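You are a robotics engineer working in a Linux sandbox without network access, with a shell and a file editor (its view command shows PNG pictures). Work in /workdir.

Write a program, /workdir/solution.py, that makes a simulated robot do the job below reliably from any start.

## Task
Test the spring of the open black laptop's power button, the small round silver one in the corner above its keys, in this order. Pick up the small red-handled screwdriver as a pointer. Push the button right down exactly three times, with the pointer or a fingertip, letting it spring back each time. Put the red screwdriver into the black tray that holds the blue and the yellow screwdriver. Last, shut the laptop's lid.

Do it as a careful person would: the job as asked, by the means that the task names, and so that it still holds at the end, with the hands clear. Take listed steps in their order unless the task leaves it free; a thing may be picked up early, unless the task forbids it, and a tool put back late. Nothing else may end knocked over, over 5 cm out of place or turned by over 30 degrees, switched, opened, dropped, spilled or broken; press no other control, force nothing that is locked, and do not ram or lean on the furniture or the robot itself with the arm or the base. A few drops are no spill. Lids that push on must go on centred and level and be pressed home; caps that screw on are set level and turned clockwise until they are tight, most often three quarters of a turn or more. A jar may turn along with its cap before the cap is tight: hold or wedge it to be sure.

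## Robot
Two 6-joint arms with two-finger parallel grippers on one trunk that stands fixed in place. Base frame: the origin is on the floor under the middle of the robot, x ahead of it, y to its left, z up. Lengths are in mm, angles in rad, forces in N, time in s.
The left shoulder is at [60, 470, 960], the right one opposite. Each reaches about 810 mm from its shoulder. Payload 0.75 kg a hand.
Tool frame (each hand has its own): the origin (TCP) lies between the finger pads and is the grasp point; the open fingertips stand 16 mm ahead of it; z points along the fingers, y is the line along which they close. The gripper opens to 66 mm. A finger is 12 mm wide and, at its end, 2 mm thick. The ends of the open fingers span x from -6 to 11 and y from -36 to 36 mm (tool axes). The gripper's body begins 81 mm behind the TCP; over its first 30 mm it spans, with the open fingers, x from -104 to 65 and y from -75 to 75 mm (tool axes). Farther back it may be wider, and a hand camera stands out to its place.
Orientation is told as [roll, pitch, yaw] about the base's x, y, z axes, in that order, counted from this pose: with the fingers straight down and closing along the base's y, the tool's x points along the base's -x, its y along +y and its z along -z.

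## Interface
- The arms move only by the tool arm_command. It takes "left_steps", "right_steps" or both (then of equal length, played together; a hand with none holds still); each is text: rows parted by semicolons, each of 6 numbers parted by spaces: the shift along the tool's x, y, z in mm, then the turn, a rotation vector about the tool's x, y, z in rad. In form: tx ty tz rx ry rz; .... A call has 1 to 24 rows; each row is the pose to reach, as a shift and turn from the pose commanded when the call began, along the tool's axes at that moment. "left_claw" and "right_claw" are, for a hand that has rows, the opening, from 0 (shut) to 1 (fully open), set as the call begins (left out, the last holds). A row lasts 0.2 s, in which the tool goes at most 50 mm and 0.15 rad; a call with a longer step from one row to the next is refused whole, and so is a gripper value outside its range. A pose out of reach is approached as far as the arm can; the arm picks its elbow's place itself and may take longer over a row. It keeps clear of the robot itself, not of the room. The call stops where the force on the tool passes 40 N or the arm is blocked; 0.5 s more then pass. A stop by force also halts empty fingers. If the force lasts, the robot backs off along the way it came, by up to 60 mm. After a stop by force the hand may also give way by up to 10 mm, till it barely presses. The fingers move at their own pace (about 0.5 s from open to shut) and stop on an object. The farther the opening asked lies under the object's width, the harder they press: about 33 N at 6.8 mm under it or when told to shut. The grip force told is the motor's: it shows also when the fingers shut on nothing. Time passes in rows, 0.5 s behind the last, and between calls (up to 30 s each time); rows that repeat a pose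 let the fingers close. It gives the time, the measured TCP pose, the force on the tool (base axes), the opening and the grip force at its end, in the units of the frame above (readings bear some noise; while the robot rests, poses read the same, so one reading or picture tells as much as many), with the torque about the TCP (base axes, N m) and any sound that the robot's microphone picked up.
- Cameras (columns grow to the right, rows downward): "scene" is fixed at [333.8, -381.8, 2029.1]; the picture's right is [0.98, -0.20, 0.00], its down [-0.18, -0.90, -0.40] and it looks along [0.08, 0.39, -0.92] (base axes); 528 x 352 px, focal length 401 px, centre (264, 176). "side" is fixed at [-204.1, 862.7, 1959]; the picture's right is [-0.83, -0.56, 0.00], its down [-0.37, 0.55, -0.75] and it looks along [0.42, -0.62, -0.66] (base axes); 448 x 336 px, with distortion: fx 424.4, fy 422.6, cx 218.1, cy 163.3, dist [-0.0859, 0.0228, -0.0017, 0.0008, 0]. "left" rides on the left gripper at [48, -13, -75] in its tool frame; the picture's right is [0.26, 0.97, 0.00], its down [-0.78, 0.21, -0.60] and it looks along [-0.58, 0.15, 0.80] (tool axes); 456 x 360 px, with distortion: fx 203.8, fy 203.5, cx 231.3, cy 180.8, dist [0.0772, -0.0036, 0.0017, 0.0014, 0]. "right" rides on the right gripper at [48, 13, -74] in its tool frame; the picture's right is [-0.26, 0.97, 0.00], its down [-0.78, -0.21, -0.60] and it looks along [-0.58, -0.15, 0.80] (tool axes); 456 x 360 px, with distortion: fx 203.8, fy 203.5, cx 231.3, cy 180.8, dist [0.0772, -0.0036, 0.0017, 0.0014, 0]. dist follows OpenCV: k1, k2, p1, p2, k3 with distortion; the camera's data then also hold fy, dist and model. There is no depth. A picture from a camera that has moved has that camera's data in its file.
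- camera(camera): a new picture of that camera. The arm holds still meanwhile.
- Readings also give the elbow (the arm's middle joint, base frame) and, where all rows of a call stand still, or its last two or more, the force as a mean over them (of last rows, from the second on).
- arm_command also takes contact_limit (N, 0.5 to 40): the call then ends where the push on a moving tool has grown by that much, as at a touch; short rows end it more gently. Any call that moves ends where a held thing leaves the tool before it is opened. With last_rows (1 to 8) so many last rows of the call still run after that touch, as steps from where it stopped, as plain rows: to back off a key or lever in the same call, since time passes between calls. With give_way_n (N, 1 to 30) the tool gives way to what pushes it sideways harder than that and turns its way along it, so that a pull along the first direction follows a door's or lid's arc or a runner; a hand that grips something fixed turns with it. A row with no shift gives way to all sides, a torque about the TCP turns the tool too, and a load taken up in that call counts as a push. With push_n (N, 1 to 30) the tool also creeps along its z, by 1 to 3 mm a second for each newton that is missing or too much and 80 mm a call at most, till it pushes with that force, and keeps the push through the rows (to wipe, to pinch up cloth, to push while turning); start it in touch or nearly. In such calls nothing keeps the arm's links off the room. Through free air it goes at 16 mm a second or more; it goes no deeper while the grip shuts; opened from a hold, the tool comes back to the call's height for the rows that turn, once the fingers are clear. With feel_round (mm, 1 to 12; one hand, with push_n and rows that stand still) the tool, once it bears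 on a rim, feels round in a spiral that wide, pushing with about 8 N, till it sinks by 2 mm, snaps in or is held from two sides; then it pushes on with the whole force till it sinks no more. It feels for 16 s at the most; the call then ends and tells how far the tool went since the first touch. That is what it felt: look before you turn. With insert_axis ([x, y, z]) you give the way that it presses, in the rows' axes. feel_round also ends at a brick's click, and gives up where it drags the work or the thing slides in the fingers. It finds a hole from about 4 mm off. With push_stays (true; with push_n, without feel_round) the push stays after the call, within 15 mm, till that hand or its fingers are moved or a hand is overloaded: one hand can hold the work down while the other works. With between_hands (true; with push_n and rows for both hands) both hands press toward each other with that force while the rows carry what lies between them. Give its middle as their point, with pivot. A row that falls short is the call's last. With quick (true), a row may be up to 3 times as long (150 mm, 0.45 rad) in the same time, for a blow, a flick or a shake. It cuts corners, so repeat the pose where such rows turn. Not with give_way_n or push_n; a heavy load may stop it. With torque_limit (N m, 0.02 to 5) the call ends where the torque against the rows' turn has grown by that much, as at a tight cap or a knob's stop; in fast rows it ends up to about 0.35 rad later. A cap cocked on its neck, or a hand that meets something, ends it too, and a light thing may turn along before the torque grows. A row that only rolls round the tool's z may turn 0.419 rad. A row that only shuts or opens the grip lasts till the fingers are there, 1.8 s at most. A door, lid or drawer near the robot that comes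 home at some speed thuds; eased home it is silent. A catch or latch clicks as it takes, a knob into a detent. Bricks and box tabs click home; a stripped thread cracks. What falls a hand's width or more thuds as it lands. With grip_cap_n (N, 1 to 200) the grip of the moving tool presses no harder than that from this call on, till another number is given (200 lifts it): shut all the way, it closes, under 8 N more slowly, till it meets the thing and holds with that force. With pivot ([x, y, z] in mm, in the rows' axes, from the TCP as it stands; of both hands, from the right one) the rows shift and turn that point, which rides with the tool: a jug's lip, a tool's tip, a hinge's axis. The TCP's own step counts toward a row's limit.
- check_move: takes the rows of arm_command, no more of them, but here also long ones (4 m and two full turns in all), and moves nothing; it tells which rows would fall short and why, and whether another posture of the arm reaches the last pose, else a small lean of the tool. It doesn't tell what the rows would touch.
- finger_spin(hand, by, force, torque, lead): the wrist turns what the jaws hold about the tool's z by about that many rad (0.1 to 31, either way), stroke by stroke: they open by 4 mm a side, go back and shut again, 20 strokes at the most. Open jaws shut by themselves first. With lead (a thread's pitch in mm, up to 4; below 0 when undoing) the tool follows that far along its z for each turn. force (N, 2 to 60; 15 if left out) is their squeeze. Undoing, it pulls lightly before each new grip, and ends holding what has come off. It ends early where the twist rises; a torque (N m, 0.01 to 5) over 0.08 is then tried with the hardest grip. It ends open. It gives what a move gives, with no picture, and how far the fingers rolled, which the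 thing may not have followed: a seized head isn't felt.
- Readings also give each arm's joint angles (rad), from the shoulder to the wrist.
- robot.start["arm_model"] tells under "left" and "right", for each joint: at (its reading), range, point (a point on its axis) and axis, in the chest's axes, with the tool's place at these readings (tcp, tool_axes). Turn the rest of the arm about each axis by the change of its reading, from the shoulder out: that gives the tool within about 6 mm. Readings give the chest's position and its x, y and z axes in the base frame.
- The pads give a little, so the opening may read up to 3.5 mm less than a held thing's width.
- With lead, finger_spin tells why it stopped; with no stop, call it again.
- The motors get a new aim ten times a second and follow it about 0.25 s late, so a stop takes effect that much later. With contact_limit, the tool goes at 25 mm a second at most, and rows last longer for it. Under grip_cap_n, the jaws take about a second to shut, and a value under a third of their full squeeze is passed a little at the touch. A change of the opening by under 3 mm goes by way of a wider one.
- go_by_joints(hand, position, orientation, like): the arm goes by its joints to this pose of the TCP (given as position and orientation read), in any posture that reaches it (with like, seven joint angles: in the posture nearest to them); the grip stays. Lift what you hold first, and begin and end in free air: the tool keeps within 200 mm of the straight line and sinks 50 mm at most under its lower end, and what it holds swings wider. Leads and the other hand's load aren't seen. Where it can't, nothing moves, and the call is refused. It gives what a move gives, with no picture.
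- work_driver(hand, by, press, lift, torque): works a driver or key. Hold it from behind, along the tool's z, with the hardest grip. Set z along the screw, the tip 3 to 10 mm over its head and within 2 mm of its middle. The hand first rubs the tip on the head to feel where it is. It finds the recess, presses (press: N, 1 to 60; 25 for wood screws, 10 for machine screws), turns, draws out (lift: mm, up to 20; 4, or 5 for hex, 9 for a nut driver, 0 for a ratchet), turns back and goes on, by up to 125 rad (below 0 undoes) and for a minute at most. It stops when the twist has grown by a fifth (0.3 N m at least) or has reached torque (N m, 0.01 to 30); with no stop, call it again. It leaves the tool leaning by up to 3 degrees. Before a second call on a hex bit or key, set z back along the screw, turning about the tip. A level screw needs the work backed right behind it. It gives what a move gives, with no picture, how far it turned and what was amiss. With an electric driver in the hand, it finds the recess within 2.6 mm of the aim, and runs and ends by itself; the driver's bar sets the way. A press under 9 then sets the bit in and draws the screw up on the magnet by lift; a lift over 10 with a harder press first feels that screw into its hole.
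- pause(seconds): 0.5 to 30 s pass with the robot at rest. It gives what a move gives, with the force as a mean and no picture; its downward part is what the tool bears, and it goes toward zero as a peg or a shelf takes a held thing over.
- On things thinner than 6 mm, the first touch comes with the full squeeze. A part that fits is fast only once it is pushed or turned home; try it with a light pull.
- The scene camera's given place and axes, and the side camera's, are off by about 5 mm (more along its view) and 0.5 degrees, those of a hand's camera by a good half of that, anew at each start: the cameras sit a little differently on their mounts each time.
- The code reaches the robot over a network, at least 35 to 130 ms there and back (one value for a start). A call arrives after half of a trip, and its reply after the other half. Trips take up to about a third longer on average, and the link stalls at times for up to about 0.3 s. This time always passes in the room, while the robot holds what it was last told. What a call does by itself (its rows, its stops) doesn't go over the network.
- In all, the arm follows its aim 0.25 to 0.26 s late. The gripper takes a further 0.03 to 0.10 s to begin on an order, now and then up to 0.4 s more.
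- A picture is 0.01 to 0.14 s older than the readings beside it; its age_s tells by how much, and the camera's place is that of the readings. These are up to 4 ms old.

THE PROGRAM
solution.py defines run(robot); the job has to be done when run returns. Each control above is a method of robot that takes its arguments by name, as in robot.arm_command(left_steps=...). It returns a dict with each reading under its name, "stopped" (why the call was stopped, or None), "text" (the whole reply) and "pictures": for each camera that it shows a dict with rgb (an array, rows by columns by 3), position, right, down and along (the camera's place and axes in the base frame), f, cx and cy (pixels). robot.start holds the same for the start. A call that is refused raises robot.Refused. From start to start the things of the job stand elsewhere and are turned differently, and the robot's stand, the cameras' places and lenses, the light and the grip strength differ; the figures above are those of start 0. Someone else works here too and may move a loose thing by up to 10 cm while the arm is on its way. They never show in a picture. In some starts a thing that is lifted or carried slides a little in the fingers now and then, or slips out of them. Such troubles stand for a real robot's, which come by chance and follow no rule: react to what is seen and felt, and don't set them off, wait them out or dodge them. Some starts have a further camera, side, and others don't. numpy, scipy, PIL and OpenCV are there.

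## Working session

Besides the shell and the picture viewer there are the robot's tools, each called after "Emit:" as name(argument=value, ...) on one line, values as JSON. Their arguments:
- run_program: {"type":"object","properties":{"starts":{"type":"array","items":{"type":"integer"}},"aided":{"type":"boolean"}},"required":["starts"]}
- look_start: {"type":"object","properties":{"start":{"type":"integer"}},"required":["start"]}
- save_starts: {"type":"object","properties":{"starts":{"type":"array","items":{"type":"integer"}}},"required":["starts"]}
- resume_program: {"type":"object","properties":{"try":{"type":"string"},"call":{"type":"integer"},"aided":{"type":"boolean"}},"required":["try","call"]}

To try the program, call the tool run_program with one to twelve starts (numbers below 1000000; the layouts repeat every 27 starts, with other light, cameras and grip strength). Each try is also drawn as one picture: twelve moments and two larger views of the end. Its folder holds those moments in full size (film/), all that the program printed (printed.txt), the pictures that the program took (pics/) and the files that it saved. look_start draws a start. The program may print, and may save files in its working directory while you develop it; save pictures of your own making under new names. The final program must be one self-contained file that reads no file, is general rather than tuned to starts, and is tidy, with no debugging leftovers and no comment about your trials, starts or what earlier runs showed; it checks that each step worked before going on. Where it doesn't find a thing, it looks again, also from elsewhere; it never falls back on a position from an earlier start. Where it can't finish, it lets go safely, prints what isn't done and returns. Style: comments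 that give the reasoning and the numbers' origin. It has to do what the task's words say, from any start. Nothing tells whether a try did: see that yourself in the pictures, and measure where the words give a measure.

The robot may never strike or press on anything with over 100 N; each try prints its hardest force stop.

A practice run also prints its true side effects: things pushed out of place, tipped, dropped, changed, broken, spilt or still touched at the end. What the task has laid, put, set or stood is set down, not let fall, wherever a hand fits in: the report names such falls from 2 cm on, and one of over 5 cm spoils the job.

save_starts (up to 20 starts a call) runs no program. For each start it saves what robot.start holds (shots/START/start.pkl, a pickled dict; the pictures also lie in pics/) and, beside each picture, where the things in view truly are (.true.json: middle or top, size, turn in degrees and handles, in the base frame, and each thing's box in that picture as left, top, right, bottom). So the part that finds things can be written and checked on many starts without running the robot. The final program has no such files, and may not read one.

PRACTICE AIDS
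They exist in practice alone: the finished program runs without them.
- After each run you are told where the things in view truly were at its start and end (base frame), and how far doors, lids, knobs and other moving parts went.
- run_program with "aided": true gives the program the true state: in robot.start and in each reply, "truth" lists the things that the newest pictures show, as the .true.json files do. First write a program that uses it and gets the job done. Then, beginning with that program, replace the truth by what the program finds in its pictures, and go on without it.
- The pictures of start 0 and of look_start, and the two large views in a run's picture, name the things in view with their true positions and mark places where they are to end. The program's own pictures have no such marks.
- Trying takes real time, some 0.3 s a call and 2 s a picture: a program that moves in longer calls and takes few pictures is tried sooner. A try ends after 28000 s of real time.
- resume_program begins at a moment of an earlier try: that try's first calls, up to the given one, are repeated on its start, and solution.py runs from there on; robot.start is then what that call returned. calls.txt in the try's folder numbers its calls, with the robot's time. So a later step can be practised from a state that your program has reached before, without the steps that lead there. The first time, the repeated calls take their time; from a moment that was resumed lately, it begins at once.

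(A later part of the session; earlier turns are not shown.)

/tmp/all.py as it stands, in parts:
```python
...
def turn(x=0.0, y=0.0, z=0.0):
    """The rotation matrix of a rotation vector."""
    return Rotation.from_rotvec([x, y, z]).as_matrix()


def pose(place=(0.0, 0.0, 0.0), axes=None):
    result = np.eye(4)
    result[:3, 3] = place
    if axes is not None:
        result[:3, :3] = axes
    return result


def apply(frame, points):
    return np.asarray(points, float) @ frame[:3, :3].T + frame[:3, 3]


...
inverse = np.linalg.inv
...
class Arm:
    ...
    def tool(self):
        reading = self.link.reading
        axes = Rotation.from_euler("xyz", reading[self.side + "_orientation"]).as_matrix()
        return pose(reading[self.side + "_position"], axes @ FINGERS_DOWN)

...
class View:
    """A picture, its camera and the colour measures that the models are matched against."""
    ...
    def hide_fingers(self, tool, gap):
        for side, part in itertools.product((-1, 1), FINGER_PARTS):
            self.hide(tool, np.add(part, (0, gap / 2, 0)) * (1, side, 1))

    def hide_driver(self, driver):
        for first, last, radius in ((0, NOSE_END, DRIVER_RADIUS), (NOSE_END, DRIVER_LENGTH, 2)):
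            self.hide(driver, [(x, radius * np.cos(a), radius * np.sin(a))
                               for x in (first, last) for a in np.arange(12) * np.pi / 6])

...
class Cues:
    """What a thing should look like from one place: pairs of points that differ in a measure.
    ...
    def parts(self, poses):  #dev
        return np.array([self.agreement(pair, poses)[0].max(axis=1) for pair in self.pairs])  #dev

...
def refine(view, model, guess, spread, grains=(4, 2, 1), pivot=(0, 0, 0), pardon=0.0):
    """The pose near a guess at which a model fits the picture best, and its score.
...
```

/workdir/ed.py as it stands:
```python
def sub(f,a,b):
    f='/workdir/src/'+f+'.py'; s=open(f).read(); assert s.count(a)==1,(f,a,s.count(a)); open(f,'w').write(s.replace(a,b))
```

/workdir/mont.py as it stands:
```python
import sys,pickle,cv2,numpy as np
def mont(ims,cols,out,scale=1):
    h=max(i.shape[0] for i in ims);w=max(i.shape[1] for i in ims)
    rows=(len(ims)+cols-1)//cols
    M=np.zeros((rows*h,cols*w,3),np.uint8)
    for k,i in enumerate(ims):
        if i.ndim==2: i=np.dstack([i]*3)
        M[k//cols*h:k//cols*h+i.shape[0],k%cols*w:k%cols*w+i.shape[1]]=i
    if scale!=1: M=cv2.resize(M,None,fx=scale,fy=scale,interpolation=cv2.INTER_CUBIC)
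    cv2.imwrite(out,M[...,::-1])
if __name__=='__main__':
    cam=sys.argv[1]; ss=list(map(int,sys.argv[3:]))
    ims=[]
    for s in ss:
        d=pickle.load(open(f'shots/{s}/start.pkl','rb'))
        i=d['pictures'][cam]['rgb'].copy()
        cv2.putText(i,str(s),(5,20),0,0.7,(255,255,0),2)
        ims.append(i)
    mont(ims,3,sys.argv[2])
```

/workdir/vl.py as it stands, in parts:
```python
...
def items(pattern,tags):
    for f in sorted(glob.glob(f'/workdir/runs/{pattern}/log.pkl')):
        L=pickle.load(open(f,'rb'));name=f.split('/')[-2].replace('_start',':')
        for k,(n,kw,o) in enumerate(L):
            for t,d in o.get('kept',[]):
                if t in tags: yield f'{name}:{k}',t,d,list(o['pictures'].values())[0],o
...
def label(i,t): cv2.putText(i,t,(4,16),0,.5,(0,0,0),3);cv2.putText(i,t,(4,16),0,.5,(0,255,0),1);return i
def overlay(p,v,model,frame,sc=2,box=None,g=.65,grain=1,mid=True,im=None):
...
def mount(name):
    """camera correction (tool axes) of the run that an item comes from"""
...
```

View /workdir/v/z.png

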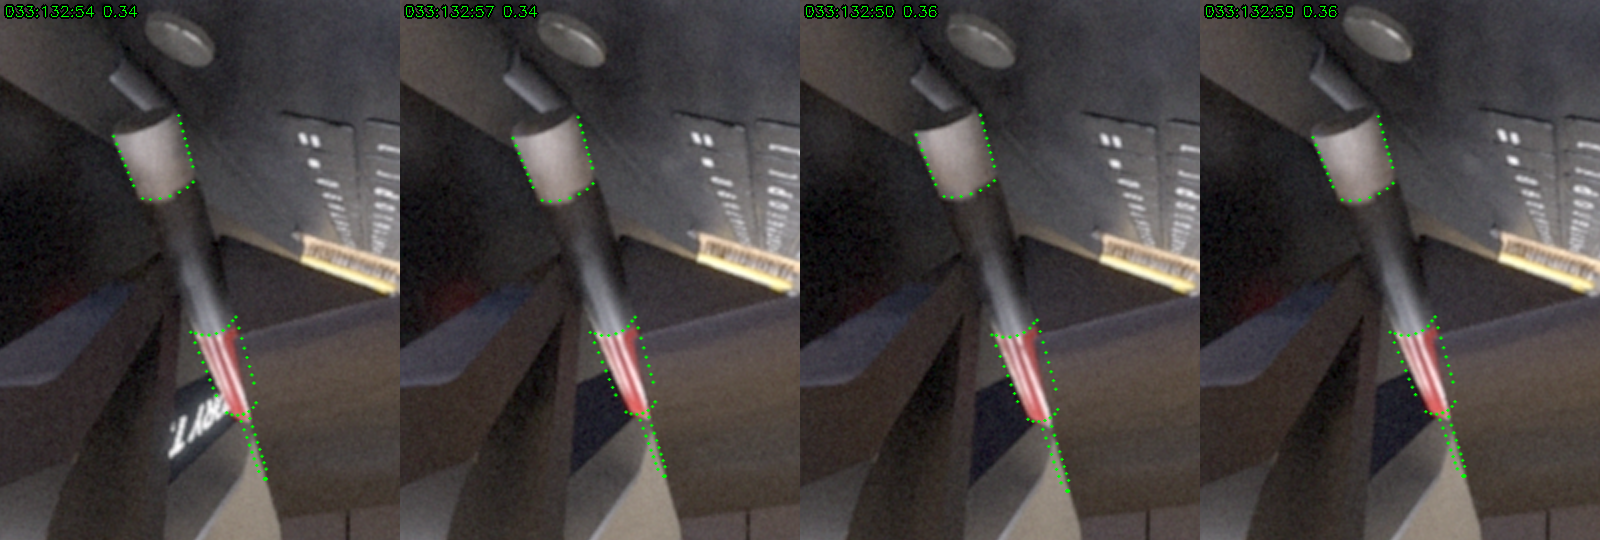

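```bash
cd /workdir && export OMP_NUM_THREADS=1 OPENBLAS_NUM_THREADS=1 && grep -h mount runs/03[23]*/notes.txt | tr '\n' ';'; cat > t52.py <<'E'
from vl import *
SH=((2, 0.3, 0.3, 0.01, 3, 0.3), (5, 2, 3, 0.01, 4, 2), (15, 2, 3, 0.01, 20, 2))
rng=np.random.default_rng(0)
# nothing held: pictures with near-shut fingers are not at hand, so the driver is painted over
it=list(items('03[23]*',['held'])); out=[]
for i in rng.choice(len(it),30,replace=False):
    name,t,d,p,o=it[i]; tool=d['tool']
    v=View(p,True,tool[:3,:3]@mount(name)); v.hide_driver(d['found'])
    q=dict(p); q['rgb']=cv2.inpaint(np.ascontiguousarray(p['rgb']),v.hidden,3,cv2.INPAINT_TELEA)
    v2=View(q,True,tool[:3,:3]@mount(name))
    pv=apply(inverse(d['held']),(0,0,5))
    none=max(refine(v2,held_model,tool@d['held'],s,pivot=pv)[1] for s in SH[1:])
    v=View(p,True,tool[:3,:3]@mount(name)); r=[]
    for dx,sw in ((0,60),(0,-60),(35,0),(-35,0),(0,35),(0,-35)):
        h=pose((dx,0,0))@pose((0,0,5))@pose(axes=turn(y=np.radians(sw)))@pose((0,0,-5))@d['held']
        pv=apply(inverse(h),(0,0,5))
        f,s=refine(v,held_model,tool@h,SH[2],pivot=pv)
        r.append('%.2f%s'%(s,'*' if np.linalg.norm((f-d['found'])[:3,3])>5 else ' '))
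    print(name,'true %.2f none %.2f'%(d['score'],none),*r,flush=True)
E
python t52.py
```

```text
[1] mount 0.80 [ 1.5  0.7 -1.7];[1] mount 0.76 [-1.4 -0.7 -0.4];[1] mount 0.76 [ 1.6 -2.2 -6.2];[1] mount 0.81 [-3.1  2.7  0.8];[1] mount 0.78 [-1.4  2.5 -1.3];[1] mount 0.72 [3.3 0.8 0.5];[1] mount 0.60 [-0.2  1.  -1.5];[1] mount 0.78 [-0.3  2.6 -0. ];[1] mount 0.77 [ 5.3  2.2 -4.6];[1] mount 0.75 [ 0.7 -0.4 -4.3];[1] mount 0.68 [-0.  -0.5  1.5];[1] mount 0.75 [ 3.6 -1.  -7.5];[1] mount 0.76 [ 4.  -1.  -2.8];[1] mount 0.65 [-1.3  1.3 -0.8];[1] mount 0.73 [-1.  -1.4 -0.4];[1] mount 0.76 [-7.  -1.9 -0.6];[1] mount 0.73 [ 2.2  2.  -2.9];[1] mount 0.69 [-1.4  1.4 -2. ];[1] mount 0.77 [-0.8  0.8  1.2];[1] mount 0.74 [ 3.4 -0.5 -3.1];[1] mount 0.70 [-0.2  5.8 -0.7];[1] mount 0.80 [ 1.1 -1.4 -5.2];[1] mount 0.73 [-1.7 -1.7 -0.9];[1] mount 0.71 [-0.6 -1.2  1.2];033:126:60 true 0.63 none 0.18 0.63  0.63  0.63  0.63  0.63  0.63 
033:129:43 true 0.57 none 0.23 0.58  0.58  0.58  0.57  0.58  0.58 
033:124:38 true 0.54 none 0.13 0.54  0.54  0.54  0.54  0.54  0.54 
033:123:26 true 0.55 none 0.18 0.55  0.55  0.55  0.55  0.55  0.55 
033:129:46 true 0.58 none 0.11 0.58  0.58  0.58  0.58  0.58  0.58 
032:116:39 true 0.57 none 0.18 0.57  0.57  0.57  0.57  0.57  0.57 
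033:134:37 true 0.61 none 0.23 0.61  0.61  0.61  0.61  0.61  0.61 
032:121:50 true 0.60 none 0.15 0.60  0.60  0.60  0.60  0.60  0.60 
033:132:66 true 0.46 none 0.17 0.48  0.48  0.47  0.46  0.48  0.48 
032:119:23 true 0.60 none 0.27 0.60  0.60  0.59  0.60  0.60  0.59 
033:125:61 true 0.68 none 0.22 0.68  0.68  0.68  0.68  0.68  0.68 
032:115:57 true 0.52 none 0.22 0.52  0.52  0.52  0.52  0.52  0.52 
033:133:57 true 0.71 none 0.23 0.72  0.72  0.72  0.71  0.72  0.72 
032:101:71 true 0.62 none 0.27 0.62  0.63  0.62  0.63  0.62  0.63 
033:131:38 true 0.56 none 0.16 0.57  0.57  0.57  0.57  0.57  0.57 
033:122:38 true 0.53 none 0.20 0.27* 0.54  0.54  0.54  0.54  0.54 
032:101:94 true 0.65 none 0.33 0.66  0.67  0.67  0.66  0.67  0.67 
033:122:60 true 0.61 none 0.26 0.60  0.61  0.61  0.61  0.61  0.61 
033:127:70 true 0.68 none 0.18 0.68  0.68  0.68  0.68  0.68  0.68 
032:116:31 true 0.62 none 0.18 0.62  0.62  0.62  0.62  0.62  0.62 
032:113:57 true 0.73 none 0.19 0.74  0.74  0.74  0.74  0.74  0.74 
033:124:41 true 0.54 none 0.26 0.54  0.54  0.54  0.54  0.54  0.54 
032:103:41 true 0.59 none 0.28 0.23* 0.59  0.59  0.59  0.59  0.59 
033:123:54 true 0.57 none 0.19 0.54  0.58  0.58  0.58  0.58  0.58 
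033:123:52 true 0.55 none 0.15 0.56  0.56  0.56  0.56  0.56  0.56 
033:129:57 true 0.66 none 0.16 0.67  0.67  0.67  0.65  0.67  0.67 
032:101:61 true 0.65 none 0.18 0.26* 0.65  0.65  0.65  0.65  0.65 
032:121:22 true 0.62 none 0.18 0.21* 0.62  0.62  0.62  0.62  0.62 
032:101:96 true 0.70 none 0.25 0.71  0.71  0.71  0.71  0.71  0.71 
033:132:50 true 0.36 none 0.15 0.37  0.37  0.37  0.36  0.37  0.37 
```

```bash
cd /workdir && export OMP_NUM_THREADS=1 OPENBLAS_NUM_THREADS=1 && python - <<'E'
from ed import sub
sub('e_job','if score < 0.33:','if score < 0.28:')
E
cat > t53.py <<'E'
from vl import *
ims=[]
it=sorted([x for x in items(sys.argv[1],['locate']) if x[2]['thing']=='the laptop'],key=lambda x:x[2]['score'])[:int(sys.argv[2])]
for name,t,d,p,o in it:
    v=View(p,True,d['tool'][:3,:3]@mount(name)); v.hide_driver(d['tool']@d['held']); v.hide_fingers(d['tool'],d['gap'])
    g=d['found']; pivot = apply(inverse(g), d['tool'][:3, 3])
    false=[refine(v,corner_model,g@pose(s),(4,4,5,3,3,3),(4,2,1),pivot,.35)[1] for s in ((0,60,0),(0,-60,0),(-60,0,0),(60,0,0),(0,19,0),(0,-19,0))]
    print(name,d['spread'],Cues(v,corner_model,d['found'],1).parts(d['found'][None]).T,np.array(false))
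    ims.append(label(overlay(p,v,corner_model,d['found'],1.4,g=.7,box=(0,0,456,260)),f"{name} {d['score']:.2f}"))
mont(ims,3,'v/z.png')
E
python t53.py '03[123]*' 6
```

```text
033:131:30 14.200000000000001 [[ 0.21 -0.    0.35  0.76  0.42  0.41  0.1   0.21]] [0.27 0.29 0.17 0.34 0.44 0.34]
031:104:30 14.200000000000001 [[0.23 0.02 0.27 0.78 0.44 0.38 0.   0.64]] [0.24 0.22 0.16 0.29 0.5  0.37]
032:121:56 3.0 [[0.48 0.27 0.29 0.51 0.14 0.58 0.36 0.33]] [0.24 0.18 0.21 0.29 0.4  0.4 ]
031:110:48 3.0 [[0.5  0.3  0.28 0.46 0.21 0.55 0.35 0.34]] [0.25 0.18 0.21 0.24 0.41 0.4 ]
031:111:65 3.0 [[0.48 0.31 0.29 0.5  0.26 0.54 0.37 0.32]] [0.21 0.23 0.24 0.24 0.42 0.42]
032:121:65 3.0 [[0.5  0.29 0.27 0.54 0.18 0.55 0.38 0.29]] [0.21 0.19 0.22 0.26 0.42 0.42]
```

View /workdir/v/z.png

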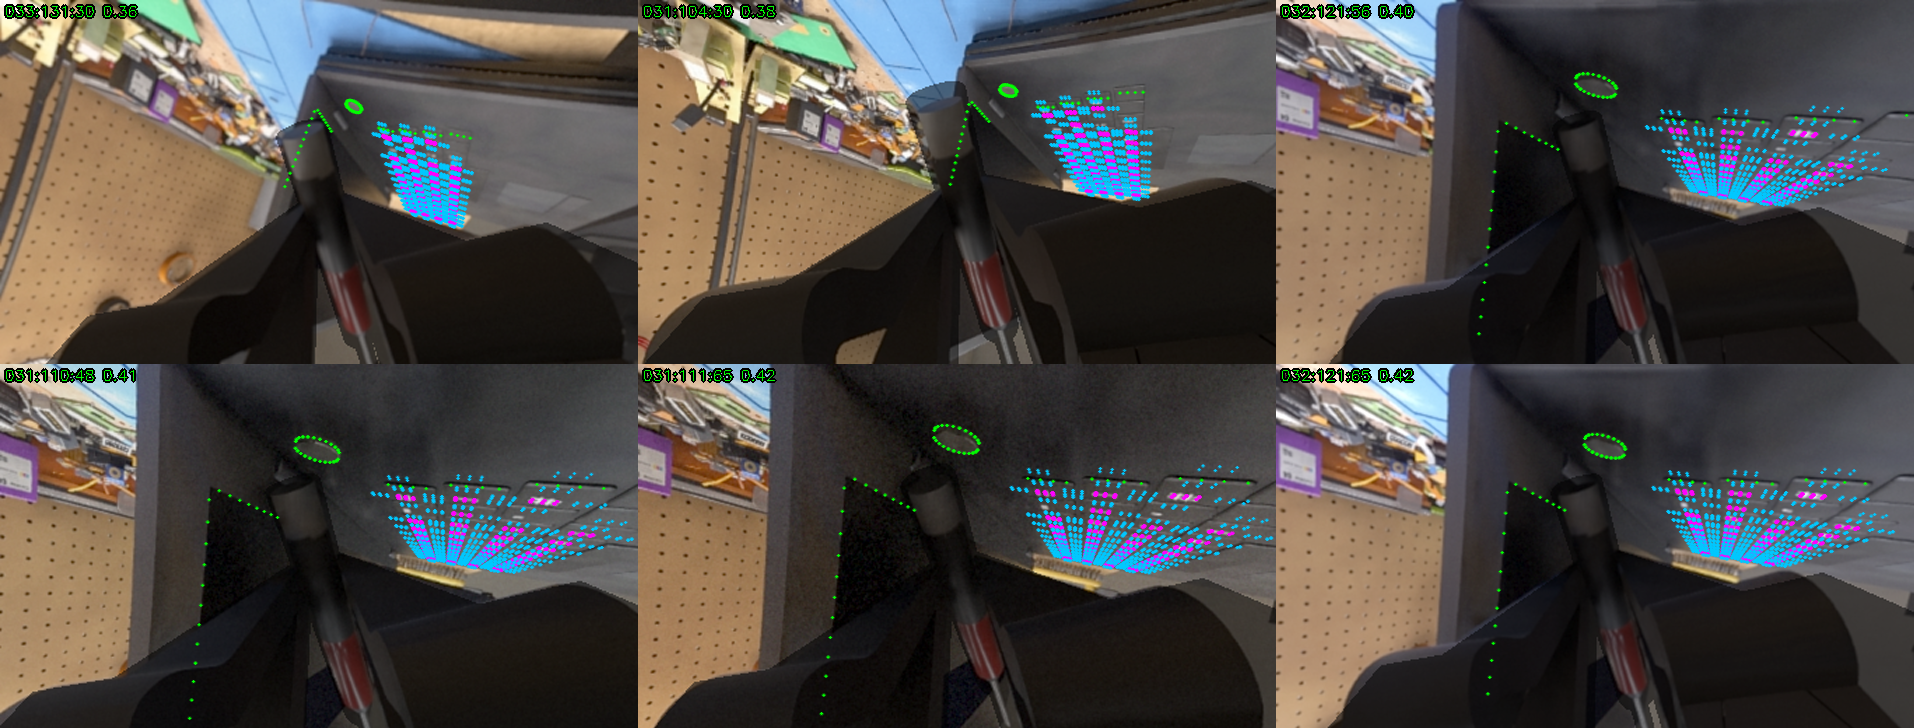

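```bash
cd /workdir && ls && cat build.sh && wc -l src/*.py && cat src/a_head.py
```

```text
__pycache__
build.sh
dev
ed.py
geo.py
ident.py
lv.py
mkresume.py
mont.py
pics
runs
shots
sm.sh
solution.py
src
start0
summ.py
t1.py
t10.py
t11.py
t12.py
t13.py
t14.py
t15.py
t16.py
t17.py
t18.py
t19.py
t2.py
t20.py
t21.py
t22.py
t23.py
t24.py
t25.py
t26.py
t27.py
t28.py
t29.py
t3.py
t30.py
t31.py
t32.py
t33.py
t34.py
t35.py
t36.py
t37.py
t38.py
t39.py
t4.py
t40.py
t41.py
t42.py
t43.py
t44.py
t45.py
t46.py
t47.py
t48.py
t49.py
t5.py
t50.py
t51.py
t52.py
t53.py
t6.py
t7.py
t8.py
t9.py
tr.py
truth.py
v
vl.py
#!/bin/bash
cd /workdir
cat src/a_head.py src/b_arm.py src/c_room.py src/d_view.py src/d2_models.py src/e_job.py > /tmp/all.py
if [ "$1" = final ]; then grep -v '#dev$' /tmp/all.py | cat -s > /tmp/final.py; python - <<'PY'
import re
s=open('/tmp/all.py').read()
s=''.join(l for l in s.splitlines(True) if not l.rstrip().endswith('#dev'))
s=re.sub(r'\n\n\n+(    \S)',r'\n\n\1',s); s=re.sub(r'\n{4,}','\n\n\n',s)
open('/workdir/solution.py','w').write(s.rstrip()+'\n')
PY
else cat /tmp/all.py src/x_dev.py > solution.py; fi
python -m py_compile solution.py && wc -l solution.py
  110 src/a_head.py
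  249 src/b_arm.py
   87 src/c_room.py
  190 src/d2_models.py
  218 src/d_view.py
  727 src/e_job.py
   32 src/x_dev.py
   46 src/y_aided.py
 1659 total
"""Test a laptop's power button with a screwdriver, stow the screwdriver, shut the lid."""

import contextlib
import itertools
from collections import namedtuple

import cv2
import numpy as np
from scipy.spatial.transform import Rotation

# ----------------------------------------------------------------------------
# Sizes of the things (mm), measured on the things themselves
# ----------------------------------------------------------------------------
BENCH_Z = 880.0
# The underside of the lamp that hangs over the bench's front edge.
LAMP_Z = 1500.0

# Screwdriver frame: origin in the middle of the cap's end face, x toward the tip.
DRIVER_LENGTH = 154.0
DRIVER_RADIUS, CAP_RADIUS, SHAFT_RADIUS = 6.3, 5.9, 1.6
CAP_END, BAND_START, BAND_END, NOSE_END = 12.2, 50.3, 89.0, 97.0

# Tray frame: origin on the bench under its middle, x along its length.
TRAY_HALF = np.array([93.0, 58.0])
TRAY_WALL, TRAY_FLOOR, TRAY_HEIGHT = 4.0, 4.0, 39.0

# Laptop frame: origin on the deck under the button's middle, x toward the lid, y along
# the hinge to the left.
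DECK_Z = 905.0
DECK_X, DECK_Y = (-200.0, 24.0), (-31.0, 276.0)
BUTTON_RADIUS, BUTTON_TOP = 6.1, 2.0
KEY_PITCH = 19.05
HINGE = np.array([18.4, 0.0, 5.0])
LID_LENGTH, LID_FRONT, LID_BACK = 220.0, -2.0, 6.0
LID_OPEN = np.radians(85.3)
# In the lid's frame, see lid_frame().
SCREEN_CORNER = np.array([-14.2, -20.2, LID_FRONT])

X_AXIS, Y_AXIS, UP = np.eye(3)


class Trouble(Exception):
    """A step cannot be finished."""


class Setback(Trouble):
    """A step has gone wrong in a way that a fresh start may mend."""


# ----------------------------------------------------------------------------
# Poses are 4 x 4 matrices
# ----------------------------------------------------------------------------
def turn(x=0.0, y=0.0, z=0.0):
    """The rotation matrix of a rotation vector."""
    return Rotation.from_rotvec([x, y, z]).as_matrix()


def pose(place=(0.0, 0.0, 0.0), axes=None):
    result = np.eye(4)
    result[:3, 3] = place
    if axes is not None:
        result[:3, :3] = axes
    return result


def apply(frame, points):
    return np.asarray(points, float) @ frame[:3, :3].T + frame[:3, 3]


def shifted(frame, shift):
    return pose(frame[:3, 3] + shift, frame[:3, :3])


def backed(tool, distance):
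    """A tool pose drawn back along its fingers."""
    return shifted(tool, -distance * tool[:3, 2])


def heading(frame):
    return np.arctan2(frame[1, 0], frame[0, 0])


def flat(x, y, z, yaw):
    return pose((x, y, z), turn(z=yaw))


def standing(frame, height):
    """A frame made level and set at a known height."""
    return flat(*frame[:2, 3], height, heading(frame))


def levelled(frame, point=(0, 0, 0)):
    """A frame made level by turning it about one of its own points."""
    return flat(*apply(frame, point), heading(frame)) @ pose(np.negative(point))


def angle_between(a, b):
    return Rotation.from_matrix(a[:3, :3].T @ b[:3, :3]).magnitude()


def wrap(angle):
    return (angle + np.pi) % (2 * np.pi) - np.pi


def unit(vector):
    return np.asarray(vector, float) / np.linalg.norm(vector, axis=-1, keepdims=True)


inverse = np.linalg.inv
```

```bash
cd /workdir && cat src/b_arm.py src/c_room.py
```

```text
# ----------------------------------------------------------------------------
# The arms
# ----------------------------------------------------------------------------
FINGERS_DOWN = np.diag([-1.0, 1.0, -1.0])
FINGERTIP = 16.0
FULL_GAP = 66.0

# Links as robot.start["arm_model"] gives them. Joints: waist, shoulder, elbow, forearm
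# roll, wrist pitch, hand roll.
UPPER_ARM = np.array([60.0, 0.0, 300.0])
FOREARM, HAND = 300.0, 199.7
WRIST_TO_TOOL = turn(y=-np.pi / 2) @ FINGERS_DOWN
# Shoulder to wrist is 606 mm at full stretch; near that the force readings blow up.
REACH = 583.0
# The joints' ranges less a margin; the wrist pitch also keeps off its singularity at 0.
JOINT_LOW = np.array([-2.9, -1.7, 0.1, -2.8, 0.28, -2.98])
JOINT_HIGH = np.array([2.9, 1.17, 3.0, 2.8, 2.1, 2.98])
# Friction: how far a joint's aim must lead it to move it down or up its range (rad),
# measured by stepping each joint to and fro. The shoulder's 0.038 is 2 cm at the tool.
LEAD_FALLING = np.array([-0.003, -0.038, -0.001, 0.001, -0.006, -0.006])
LEAD_RISING = np.array([0.002, 0.000, 0.014, 0.009, 0.004, 0.004])
DEAD_BAND = LEAD_RISING[1] - LEAD_FALLING[1]
# N mm/rad: how the force reading grows with the shoulder's lead.
SHOULDER_STIFFNESS = 110e3


def eased(count):
    """Shares of a way, in `count` steps that set off and end gently."""
    return 0.5 - 0.5 * np.cos(np.linspace(0, np.pi, count + 1)[1:])


class Arm:
    """One arm, steered joint by joint so that each joint's friction is allowed for."""

    def __init__(self, link, side):
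        self.link, self.side = link, side
        model = link.reading["arm_model"][side]
        self.shoulder = np.add(link.reading["chest position"], model["point"][1])
        # The left arm counts its three roll joints the other way round.
        mirror = np.sign(model["axis"][0][2])
        self.signs = np.array([mirror, 1, 1, mirror, 1, mirror])
        self.aim = self.joints
        self.bias = np.zeros(6)
        self.holding = False

    @property
    def tool(self):
        reading = self.link.reading
        axes = Rotation.from_euler("xyz", reading[self.side + "_orientation"]).as_matrix()
        return pose(reading[self.side + "_position"], axes @ FINGERS_DOWN)

    @property
    def joints(self):
        return np.delete(self.link.reading[self.side + "_joint angles"], 2) * self.signs

    @property
    def gap(self):
        return self.link.reading[self.side + "_finger_gap"]

    def forward(self, q):
        axes = turn(z=q[0]) @ turn(y=q[1])
        elbow = self.shoulder + axes @ UPPER_ARM
        axes = axes @ turn(y=q[2] - np.pi / 2)
        wrist = elbow + FOREARM * axes[:, 0]
        axes = axes @ turn(x=q[3]) @ turn(y=q[4]) @ turn(x=q[5]) @ WRIST_TO_TOOL
        return pose(wrist + HAND * axes[:, 2], axes)

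    def stretch(self, tool):
        return np.linalg.norm(tool[:3, 3] - HAND * tool[:3, 2] - self.shoulder)

    def solve(self, tool, near=None):
        """Joint angles for a tool pose, elbow up; a pose too far off is drawn in."""
        wrist = tool[:3, 3] - HAND * tool[:3, 2] - self.shoulder
        span = min(np.linalg.norm(wrist), REACH + 12)
        upper = np.linalg.norm(UPPER_ARM)
        rise = np.arctan2(wrist[2], np.hypot(wrist[0], wrist[1]))
        at_shoulder = np.arccos((upper**2 + span**2 - FOREARM**2) / (2 * upper * span))
        at_wrist = np.arccos((FOREARM**2 + span**2 - upper**2) / (2 * FOREARM * span))
        waist, dip = np.arctan2(wrist[1], wrist[0]), at_wrist - rise
        shoulder = np.arctan2(UPPER_ARM[2], UPPER_ARM[0]) - rise - at_shoulder
        rest = (turn(z=waist) @ turn(y=dip)).T @ tool[:3, :3] @ WRIST_TO_TOOL.T
        q = np.array([waist, shoulder, dip + np.pi / 2 - shoulder,
                      np.arctan2(rest[1, 0], -rest[2, 0]),
                      np.arccos(np.clip(rest[0, 0], -1, 1)),
                      np.arctan2(rest[0, 1], rest[0, 2])])
        return q if near is None else near + wrap(q - near)

    def leeway(self, tool, near=None):
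        """How far (rad) each joint is from the end of its range at a tool pose."""
        q = self.solve(tool, near)
        return np.minimum(q - JOINT_LOW, JOINT_HIGH - q)

    def reaches(self, tool, near=None):
        return self.stretch(tool) <= REACH and self.leeway(tool, near).min() > 0

    def within_reach(self, tool):
        """The pose itself, or the nearest one toward the shoulder that the arm reaches."""
        return shifted(tool, 1.2 * max(0, self.stretch(tool) - REACH) * self.inward(tool))

    def inward(self, tool):
        return unit((self.shoulder - tool[:3, 3]) * (1, 1, 0))

    def line(self, goal, step):
        """Joint angles that take the tool straight to a near goal, at about `step` mm a row."""
        start, end = self.joints, self.solve(goal, self.joints)
        origin = self.forward(start)[:3, 3]
        count = max(np.linalg.norm(goal[:3, 3] - origin) / step, np.abs(end - start).max() / 0.08)
        path = []
        for share in eased(int(count) + 2):
            between = start + share * (end - start)
            place = origin + share * (goal[:3, 3] - origin)
            path.append(self.solve(pose(place, self.forward(between)[:3, :3]), between))
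        return path

    def sweep(self, start, end, step=25.0):
        """Joint angles that go evenly from start to end: no limit or singularity lies between."""
        distance = np.linalg.norm(self.forward(end)[:3, 3] - self.forward(start)[:3, 3])
        count = max(distance / step, np.abs(end - start).max() / 0.09)
        return [start + share * (end - start) for share in eased(int(count) + 2)]

    def move(self, goal, step=15.0, gap=None):
        """Go straight to a near tool pose through free air."""
        for _ in range(3):
            if self.follow(self.line(goal, step), gap):
                return
        raise Setback(f"the {self.side} arm is held up on its way")

    def follow(self, path, gap=None, touching=False):
        """Lead the joints along a path. False if the robot stopped on the way."""
        start = previous = self.joints
        lead, aims = self.aim - start, []
        for q in path:
            # The lead changes sides within a few mrad of a reversal; a joint that is to
            # stay put keeps the lead it has.
            lead = np.clip(lead + 10 * (q - previous),
                           LEAD_FALLING + self.bias, LEAD_RISING + self.bias)
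            aims.append(q + lead)
            previous = q
        arrived = self.send(aims, gap)
        if arrived and not touching:
            # What is left over after a free move is sag, which the next move makes up for.
            moved = np.abs(path[-1] - start) > 0.004
            self.bias = np.clip(self.bias + 0.4 * moved * (path[-1] - self.joints), -0.03, 0.03)
        return arrived

    def send(self, aims, gap=None):
        """Give the motors these aims, cut into rows and calls that the robot accepts."""
        rows, previous = [], self.aim
        for q in aims:
            a, b = self.forward(previous), self.forward(q)
            parts = int(max(np.linalg.norm(b[:3, 3] - a[:3, 3]) / 40, angle_between(a, b) / 0.11)) + 1
            rows += [previous + (q - previous) * k / parts for k in range(1, parts + 1)]
            previous = q
        rows.append(previous)
        for first in range(0, len(rows), 20):
            batch = rows[first:first + 20]
            origin = inverse(self.forward(self.aim))
            steps = [origin @ self.forward(q) for q in batch]
            steps = [np.r_[s[:3, 3], Rotation.from_matrix(s[:3, :3]).as_rotvec()] for s in steps]
            order = {self.side + "_steps": "; ".join(" ".join(f"{v:.5f}" for v in s) for s in steps)}
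            if gap is not None and first == 0:
                order[self.side + "_claw"] = gap / FULL_GAP
            reply = self.link.call("arm_command", **order)
            cut_short = bool(reply["stopped"]) or "out of reach" in reply["text"]
            # After a stop the robot takes up the pose that it has got to as its command.
            self.aim = self.joints if cut_short else batch[-1]
            self.check_grip()
            if cut_short:
                return False
        return True

    def check_grip(self):
        # The handle reads 12 mm; on the shaft or on nothing the fingers shut further.
        if self.holding and self.gap < 8:
            self.holding = False
            raise Setback("the red screwdriver has slipped out of the fingers")

    def set_gap(self, gap):
        # A stop by force halts the fingers, but it also takes the push off them.
        for _ in range(3):
            if self.send([self.aim] * 3, gap):
                return

    @property
    def lever(self):
        return np.linalg.norm((self.tool[:3, 3] - self.shoulder)[:2])

    @property
    def stiffness(self):
        """The push (N) for each mm that a stroke's aim lies beyond what the tool touches."""
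        return SHOULDER_STIFFNESS / self.lever**2

    def stroke(self, rise, step=3.0):
        """Move the aim up (or down, below 0) by the shoulder alone.

        The bench is about level with the shoulder, so this stroke is all but vertical, and
        it is soft: 0.2 to 0.5 N a millimetre.
        """
        count = int(abs(rise) / step) + 1
        change = np.array([0, -rise / self.lever, 0, 0, 0, 0])
        return self.send([self.aim + change * k / count for k in range(1, count + 1)])

    def held_up(self):
        """How far (mm) the tool stays above where a free downward stroke would have left it."""
        free = self.joints
        free[1] = self.aim[1] - self.bias[1] - LEAD_RISING[1]
        return self.tool[2, 3] - self.forward(free)[2, 3]

    def touch_down(self, limit, firm=4.5, step=4.0):
        """Lower the tool until it is held up by `firm` mm. False if it meets nothing."""
        floor = self.tool[2, 3] - limit
        while self.held_up() < firm:
            # After a lift the aim first has to cross the shoulder's dead band.
            slack = min(self.held_up() + 4, 0)
            if self.tool[2, 3] < floor or not self.stroke(slack - step, step=2.0):
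                return False
            note("   stroke", self.tool[2, 3], self.held_up(), self.link.clicks, self.link.reading[self.side + "_force"])  #dev
        return True

    def ease(self):
        """Take the push off what the tool touches; the shoulder's friction keeps it there."""
        self.stroke(self.held_up() + self.lever * DEAD_BAND / 2, step=6.0)

    def lift(self, height, step=6.0):
        """Take the tool straight up off what it touches, without the dip of an ordinary move."""
        goal = self.tool[2, 3] + height
        slack = self.held_up() + self.lever * DEAD_BAND
        self.stroke(height + max(slack, 0), step)
        for _ in range(3):
            if self.tool[2, 3] < goal - 4:
                self.stroke(goal - self.tool[2, 3] + 1)


class Link:
    """The robot, its latest readings and the clicks that it has heard."""

    def __init__(self, robot):
        self.robot, self.reading = robot, dict(robot.start)
        self.clicks = 0

    def call(self, control, **order):
        reply = getattr(self.robot, control)(**order)
        self.reading.update(reply)
        for line in reply["text"].splitlines():
            if line.startswith("heard"):
                self.clicks += line.count("click")
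        return reply


# ----------------------------------------------------------------------------
# Clearance between the hand and the things on the bench
# ----------------------------------------------------------------------------
def hand_outline(gap):
    """Points on the hand's outline in the tool frame, taken from pictures of it."""
    points = []
    # Each finger widens from its tip to 27 mm either way and 27 mm thick.
    for share in np.linspace(0, 1, 6):
        across = np.linspace(-3 - 24 * share, 9 + 18 * share, 3)
        points += [(x, y * (gap / 2 + 2 + 25 * share), FINGERTIP - 64 * share) for x in across for y in (-1, 1)]
    # The fingers' roots, their rail, the hand camera, the bracket opposite it, and the wrist.
    points += itertools.product((-17, 0, 17), (-gap / 2 - 44, gap / 2 + 44), [-58])
    points += itertools.product((-27, 22), np.linspace(-51, 51, 5), (-76, -100))
    points += itertools.product(np.linspace(-27, 22, 6), (-77, 77), (-76, -88, -100))
    points += itertools.product((45, 65), (-24, 0, 24), (-70, -92))
    points += itertools.product((-60, -90, -116), (-24, 24), (-97, -135))
    points += itertools.product((-38, 38), (-38, 38), (-140, -180, -225))
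    return np.array(points, float)


def driver_outline(first=0.0):
    """Points along the screwdriver's axis in its own frame."""
    return np.outer(np.linspace(first, DRIVER_LENGTH, 10), (1, 0, 0))


def box_distance(points, frame, low, high):
    local = apply(inverse(frame), points)
    beyond = np.maximum(np.subtract(low, local), local - np.asarray(high))
    return (np.linalg.norm(np.maximum(beyond, 0), axis=1) + np.minimum(beyond.max(axis=1), 0)).min()


def lid_frame(laptop, angle):
    """Origin on the hinge, -x out along the lid, z out of the lid's back."""
    return laptop @ pose(HINGE, turn(y=angle))


def laptop_distance(points, laptop, lid_angle=LID_OPEN):
    base = box_distance(points, laptop, (DECK_X[0], DECK_Y[0], -25), (DECK_X[1], DECK_Y[1], 0))
    lid = box_distance(points, lid_frame(laptop, lid_angle),
                       (-LID_LENGTH, DECK_Y[0], LID_FRONT), (0, DECK_Y[1], LID_BACK))
    return min(base, lid)


def tray_distance(points, tray):
    """Distance to the tray's walls, taken 5 mm higher for scraps that lie on the rim."""
    (x, y), top = TRAY_HALF, TRAY_HEIGHT + 5
    walls = [((-x, -y, 0), (x, -y + TRAY_WALL, top)), ((-x, y - TRAY_WALL, 0), (x, y, top)),
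             ((-x, -y, 0), (-x + TRAY_WALL, y, top)), ((x - TRAY_WALL, -y, 0), (x, y, top))]
    return min(box_distance(points, tray, low, high) for low, high in walls)


def grip_frame(station, pitch=0.0, roll=0.0, skew=0.0):
    """The tool's pose in the frame of a lying screwdriver, for a grip `station` mm from the cap.

    Without skew the cap is on the hand camera's side. The shut fingers' lowest corner
    (6 mm along, 8 mm across) is on the bench.
    """
    axes = turn(z=skew) @ turn(x=roll) @ turn(y=pitch) @ FINGERS_DOWN
    depth = (DRIVER_RADIUS - 6 * abs(axes[2, 0]) - 8 * abs(axes[2, 1])) / -axes[2, 2]
    return pose((station, 0, 0), axes) @ pose((0, 0, depth - FINGERTIP))


def cap_lowest(driver):
    """The lowest point of the cap's rim: what touches the button."""
    axis = driver[:3, 0]
    return driver[:3, 3] - (DRIVER_RADIUS - 0.5) * unit(UP - axis * axis[2])


def pointer_axes(azimuth, dip, roll):
    """Tool axes for fingers that point `dip` below level, cap side down, rolled about themselves."""
    return turn(z=azimuth) @ turn(y=dip - np.pi / 2) @ FINGERS_DOWN @ turn(z=roll)


def pointing(axes, held, target):
    """The tool pose with these axes that puts the cap of the held screwdriver on the target."""
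    return pose(target - cap_lowest(pose(axes=axes) @ held), axes)


def standing_off(tool, distance):
    """A pose on the way in to a pointing pose.

    The target shows only 7 degrees from the picture's edge, so for a first look, from
    beyond 100 mm, the hand is turned toward it.
    """
    return backed(tool, distance) @ pose(axes=turn(0.06, 0.14) if distance > 100 else None)
```

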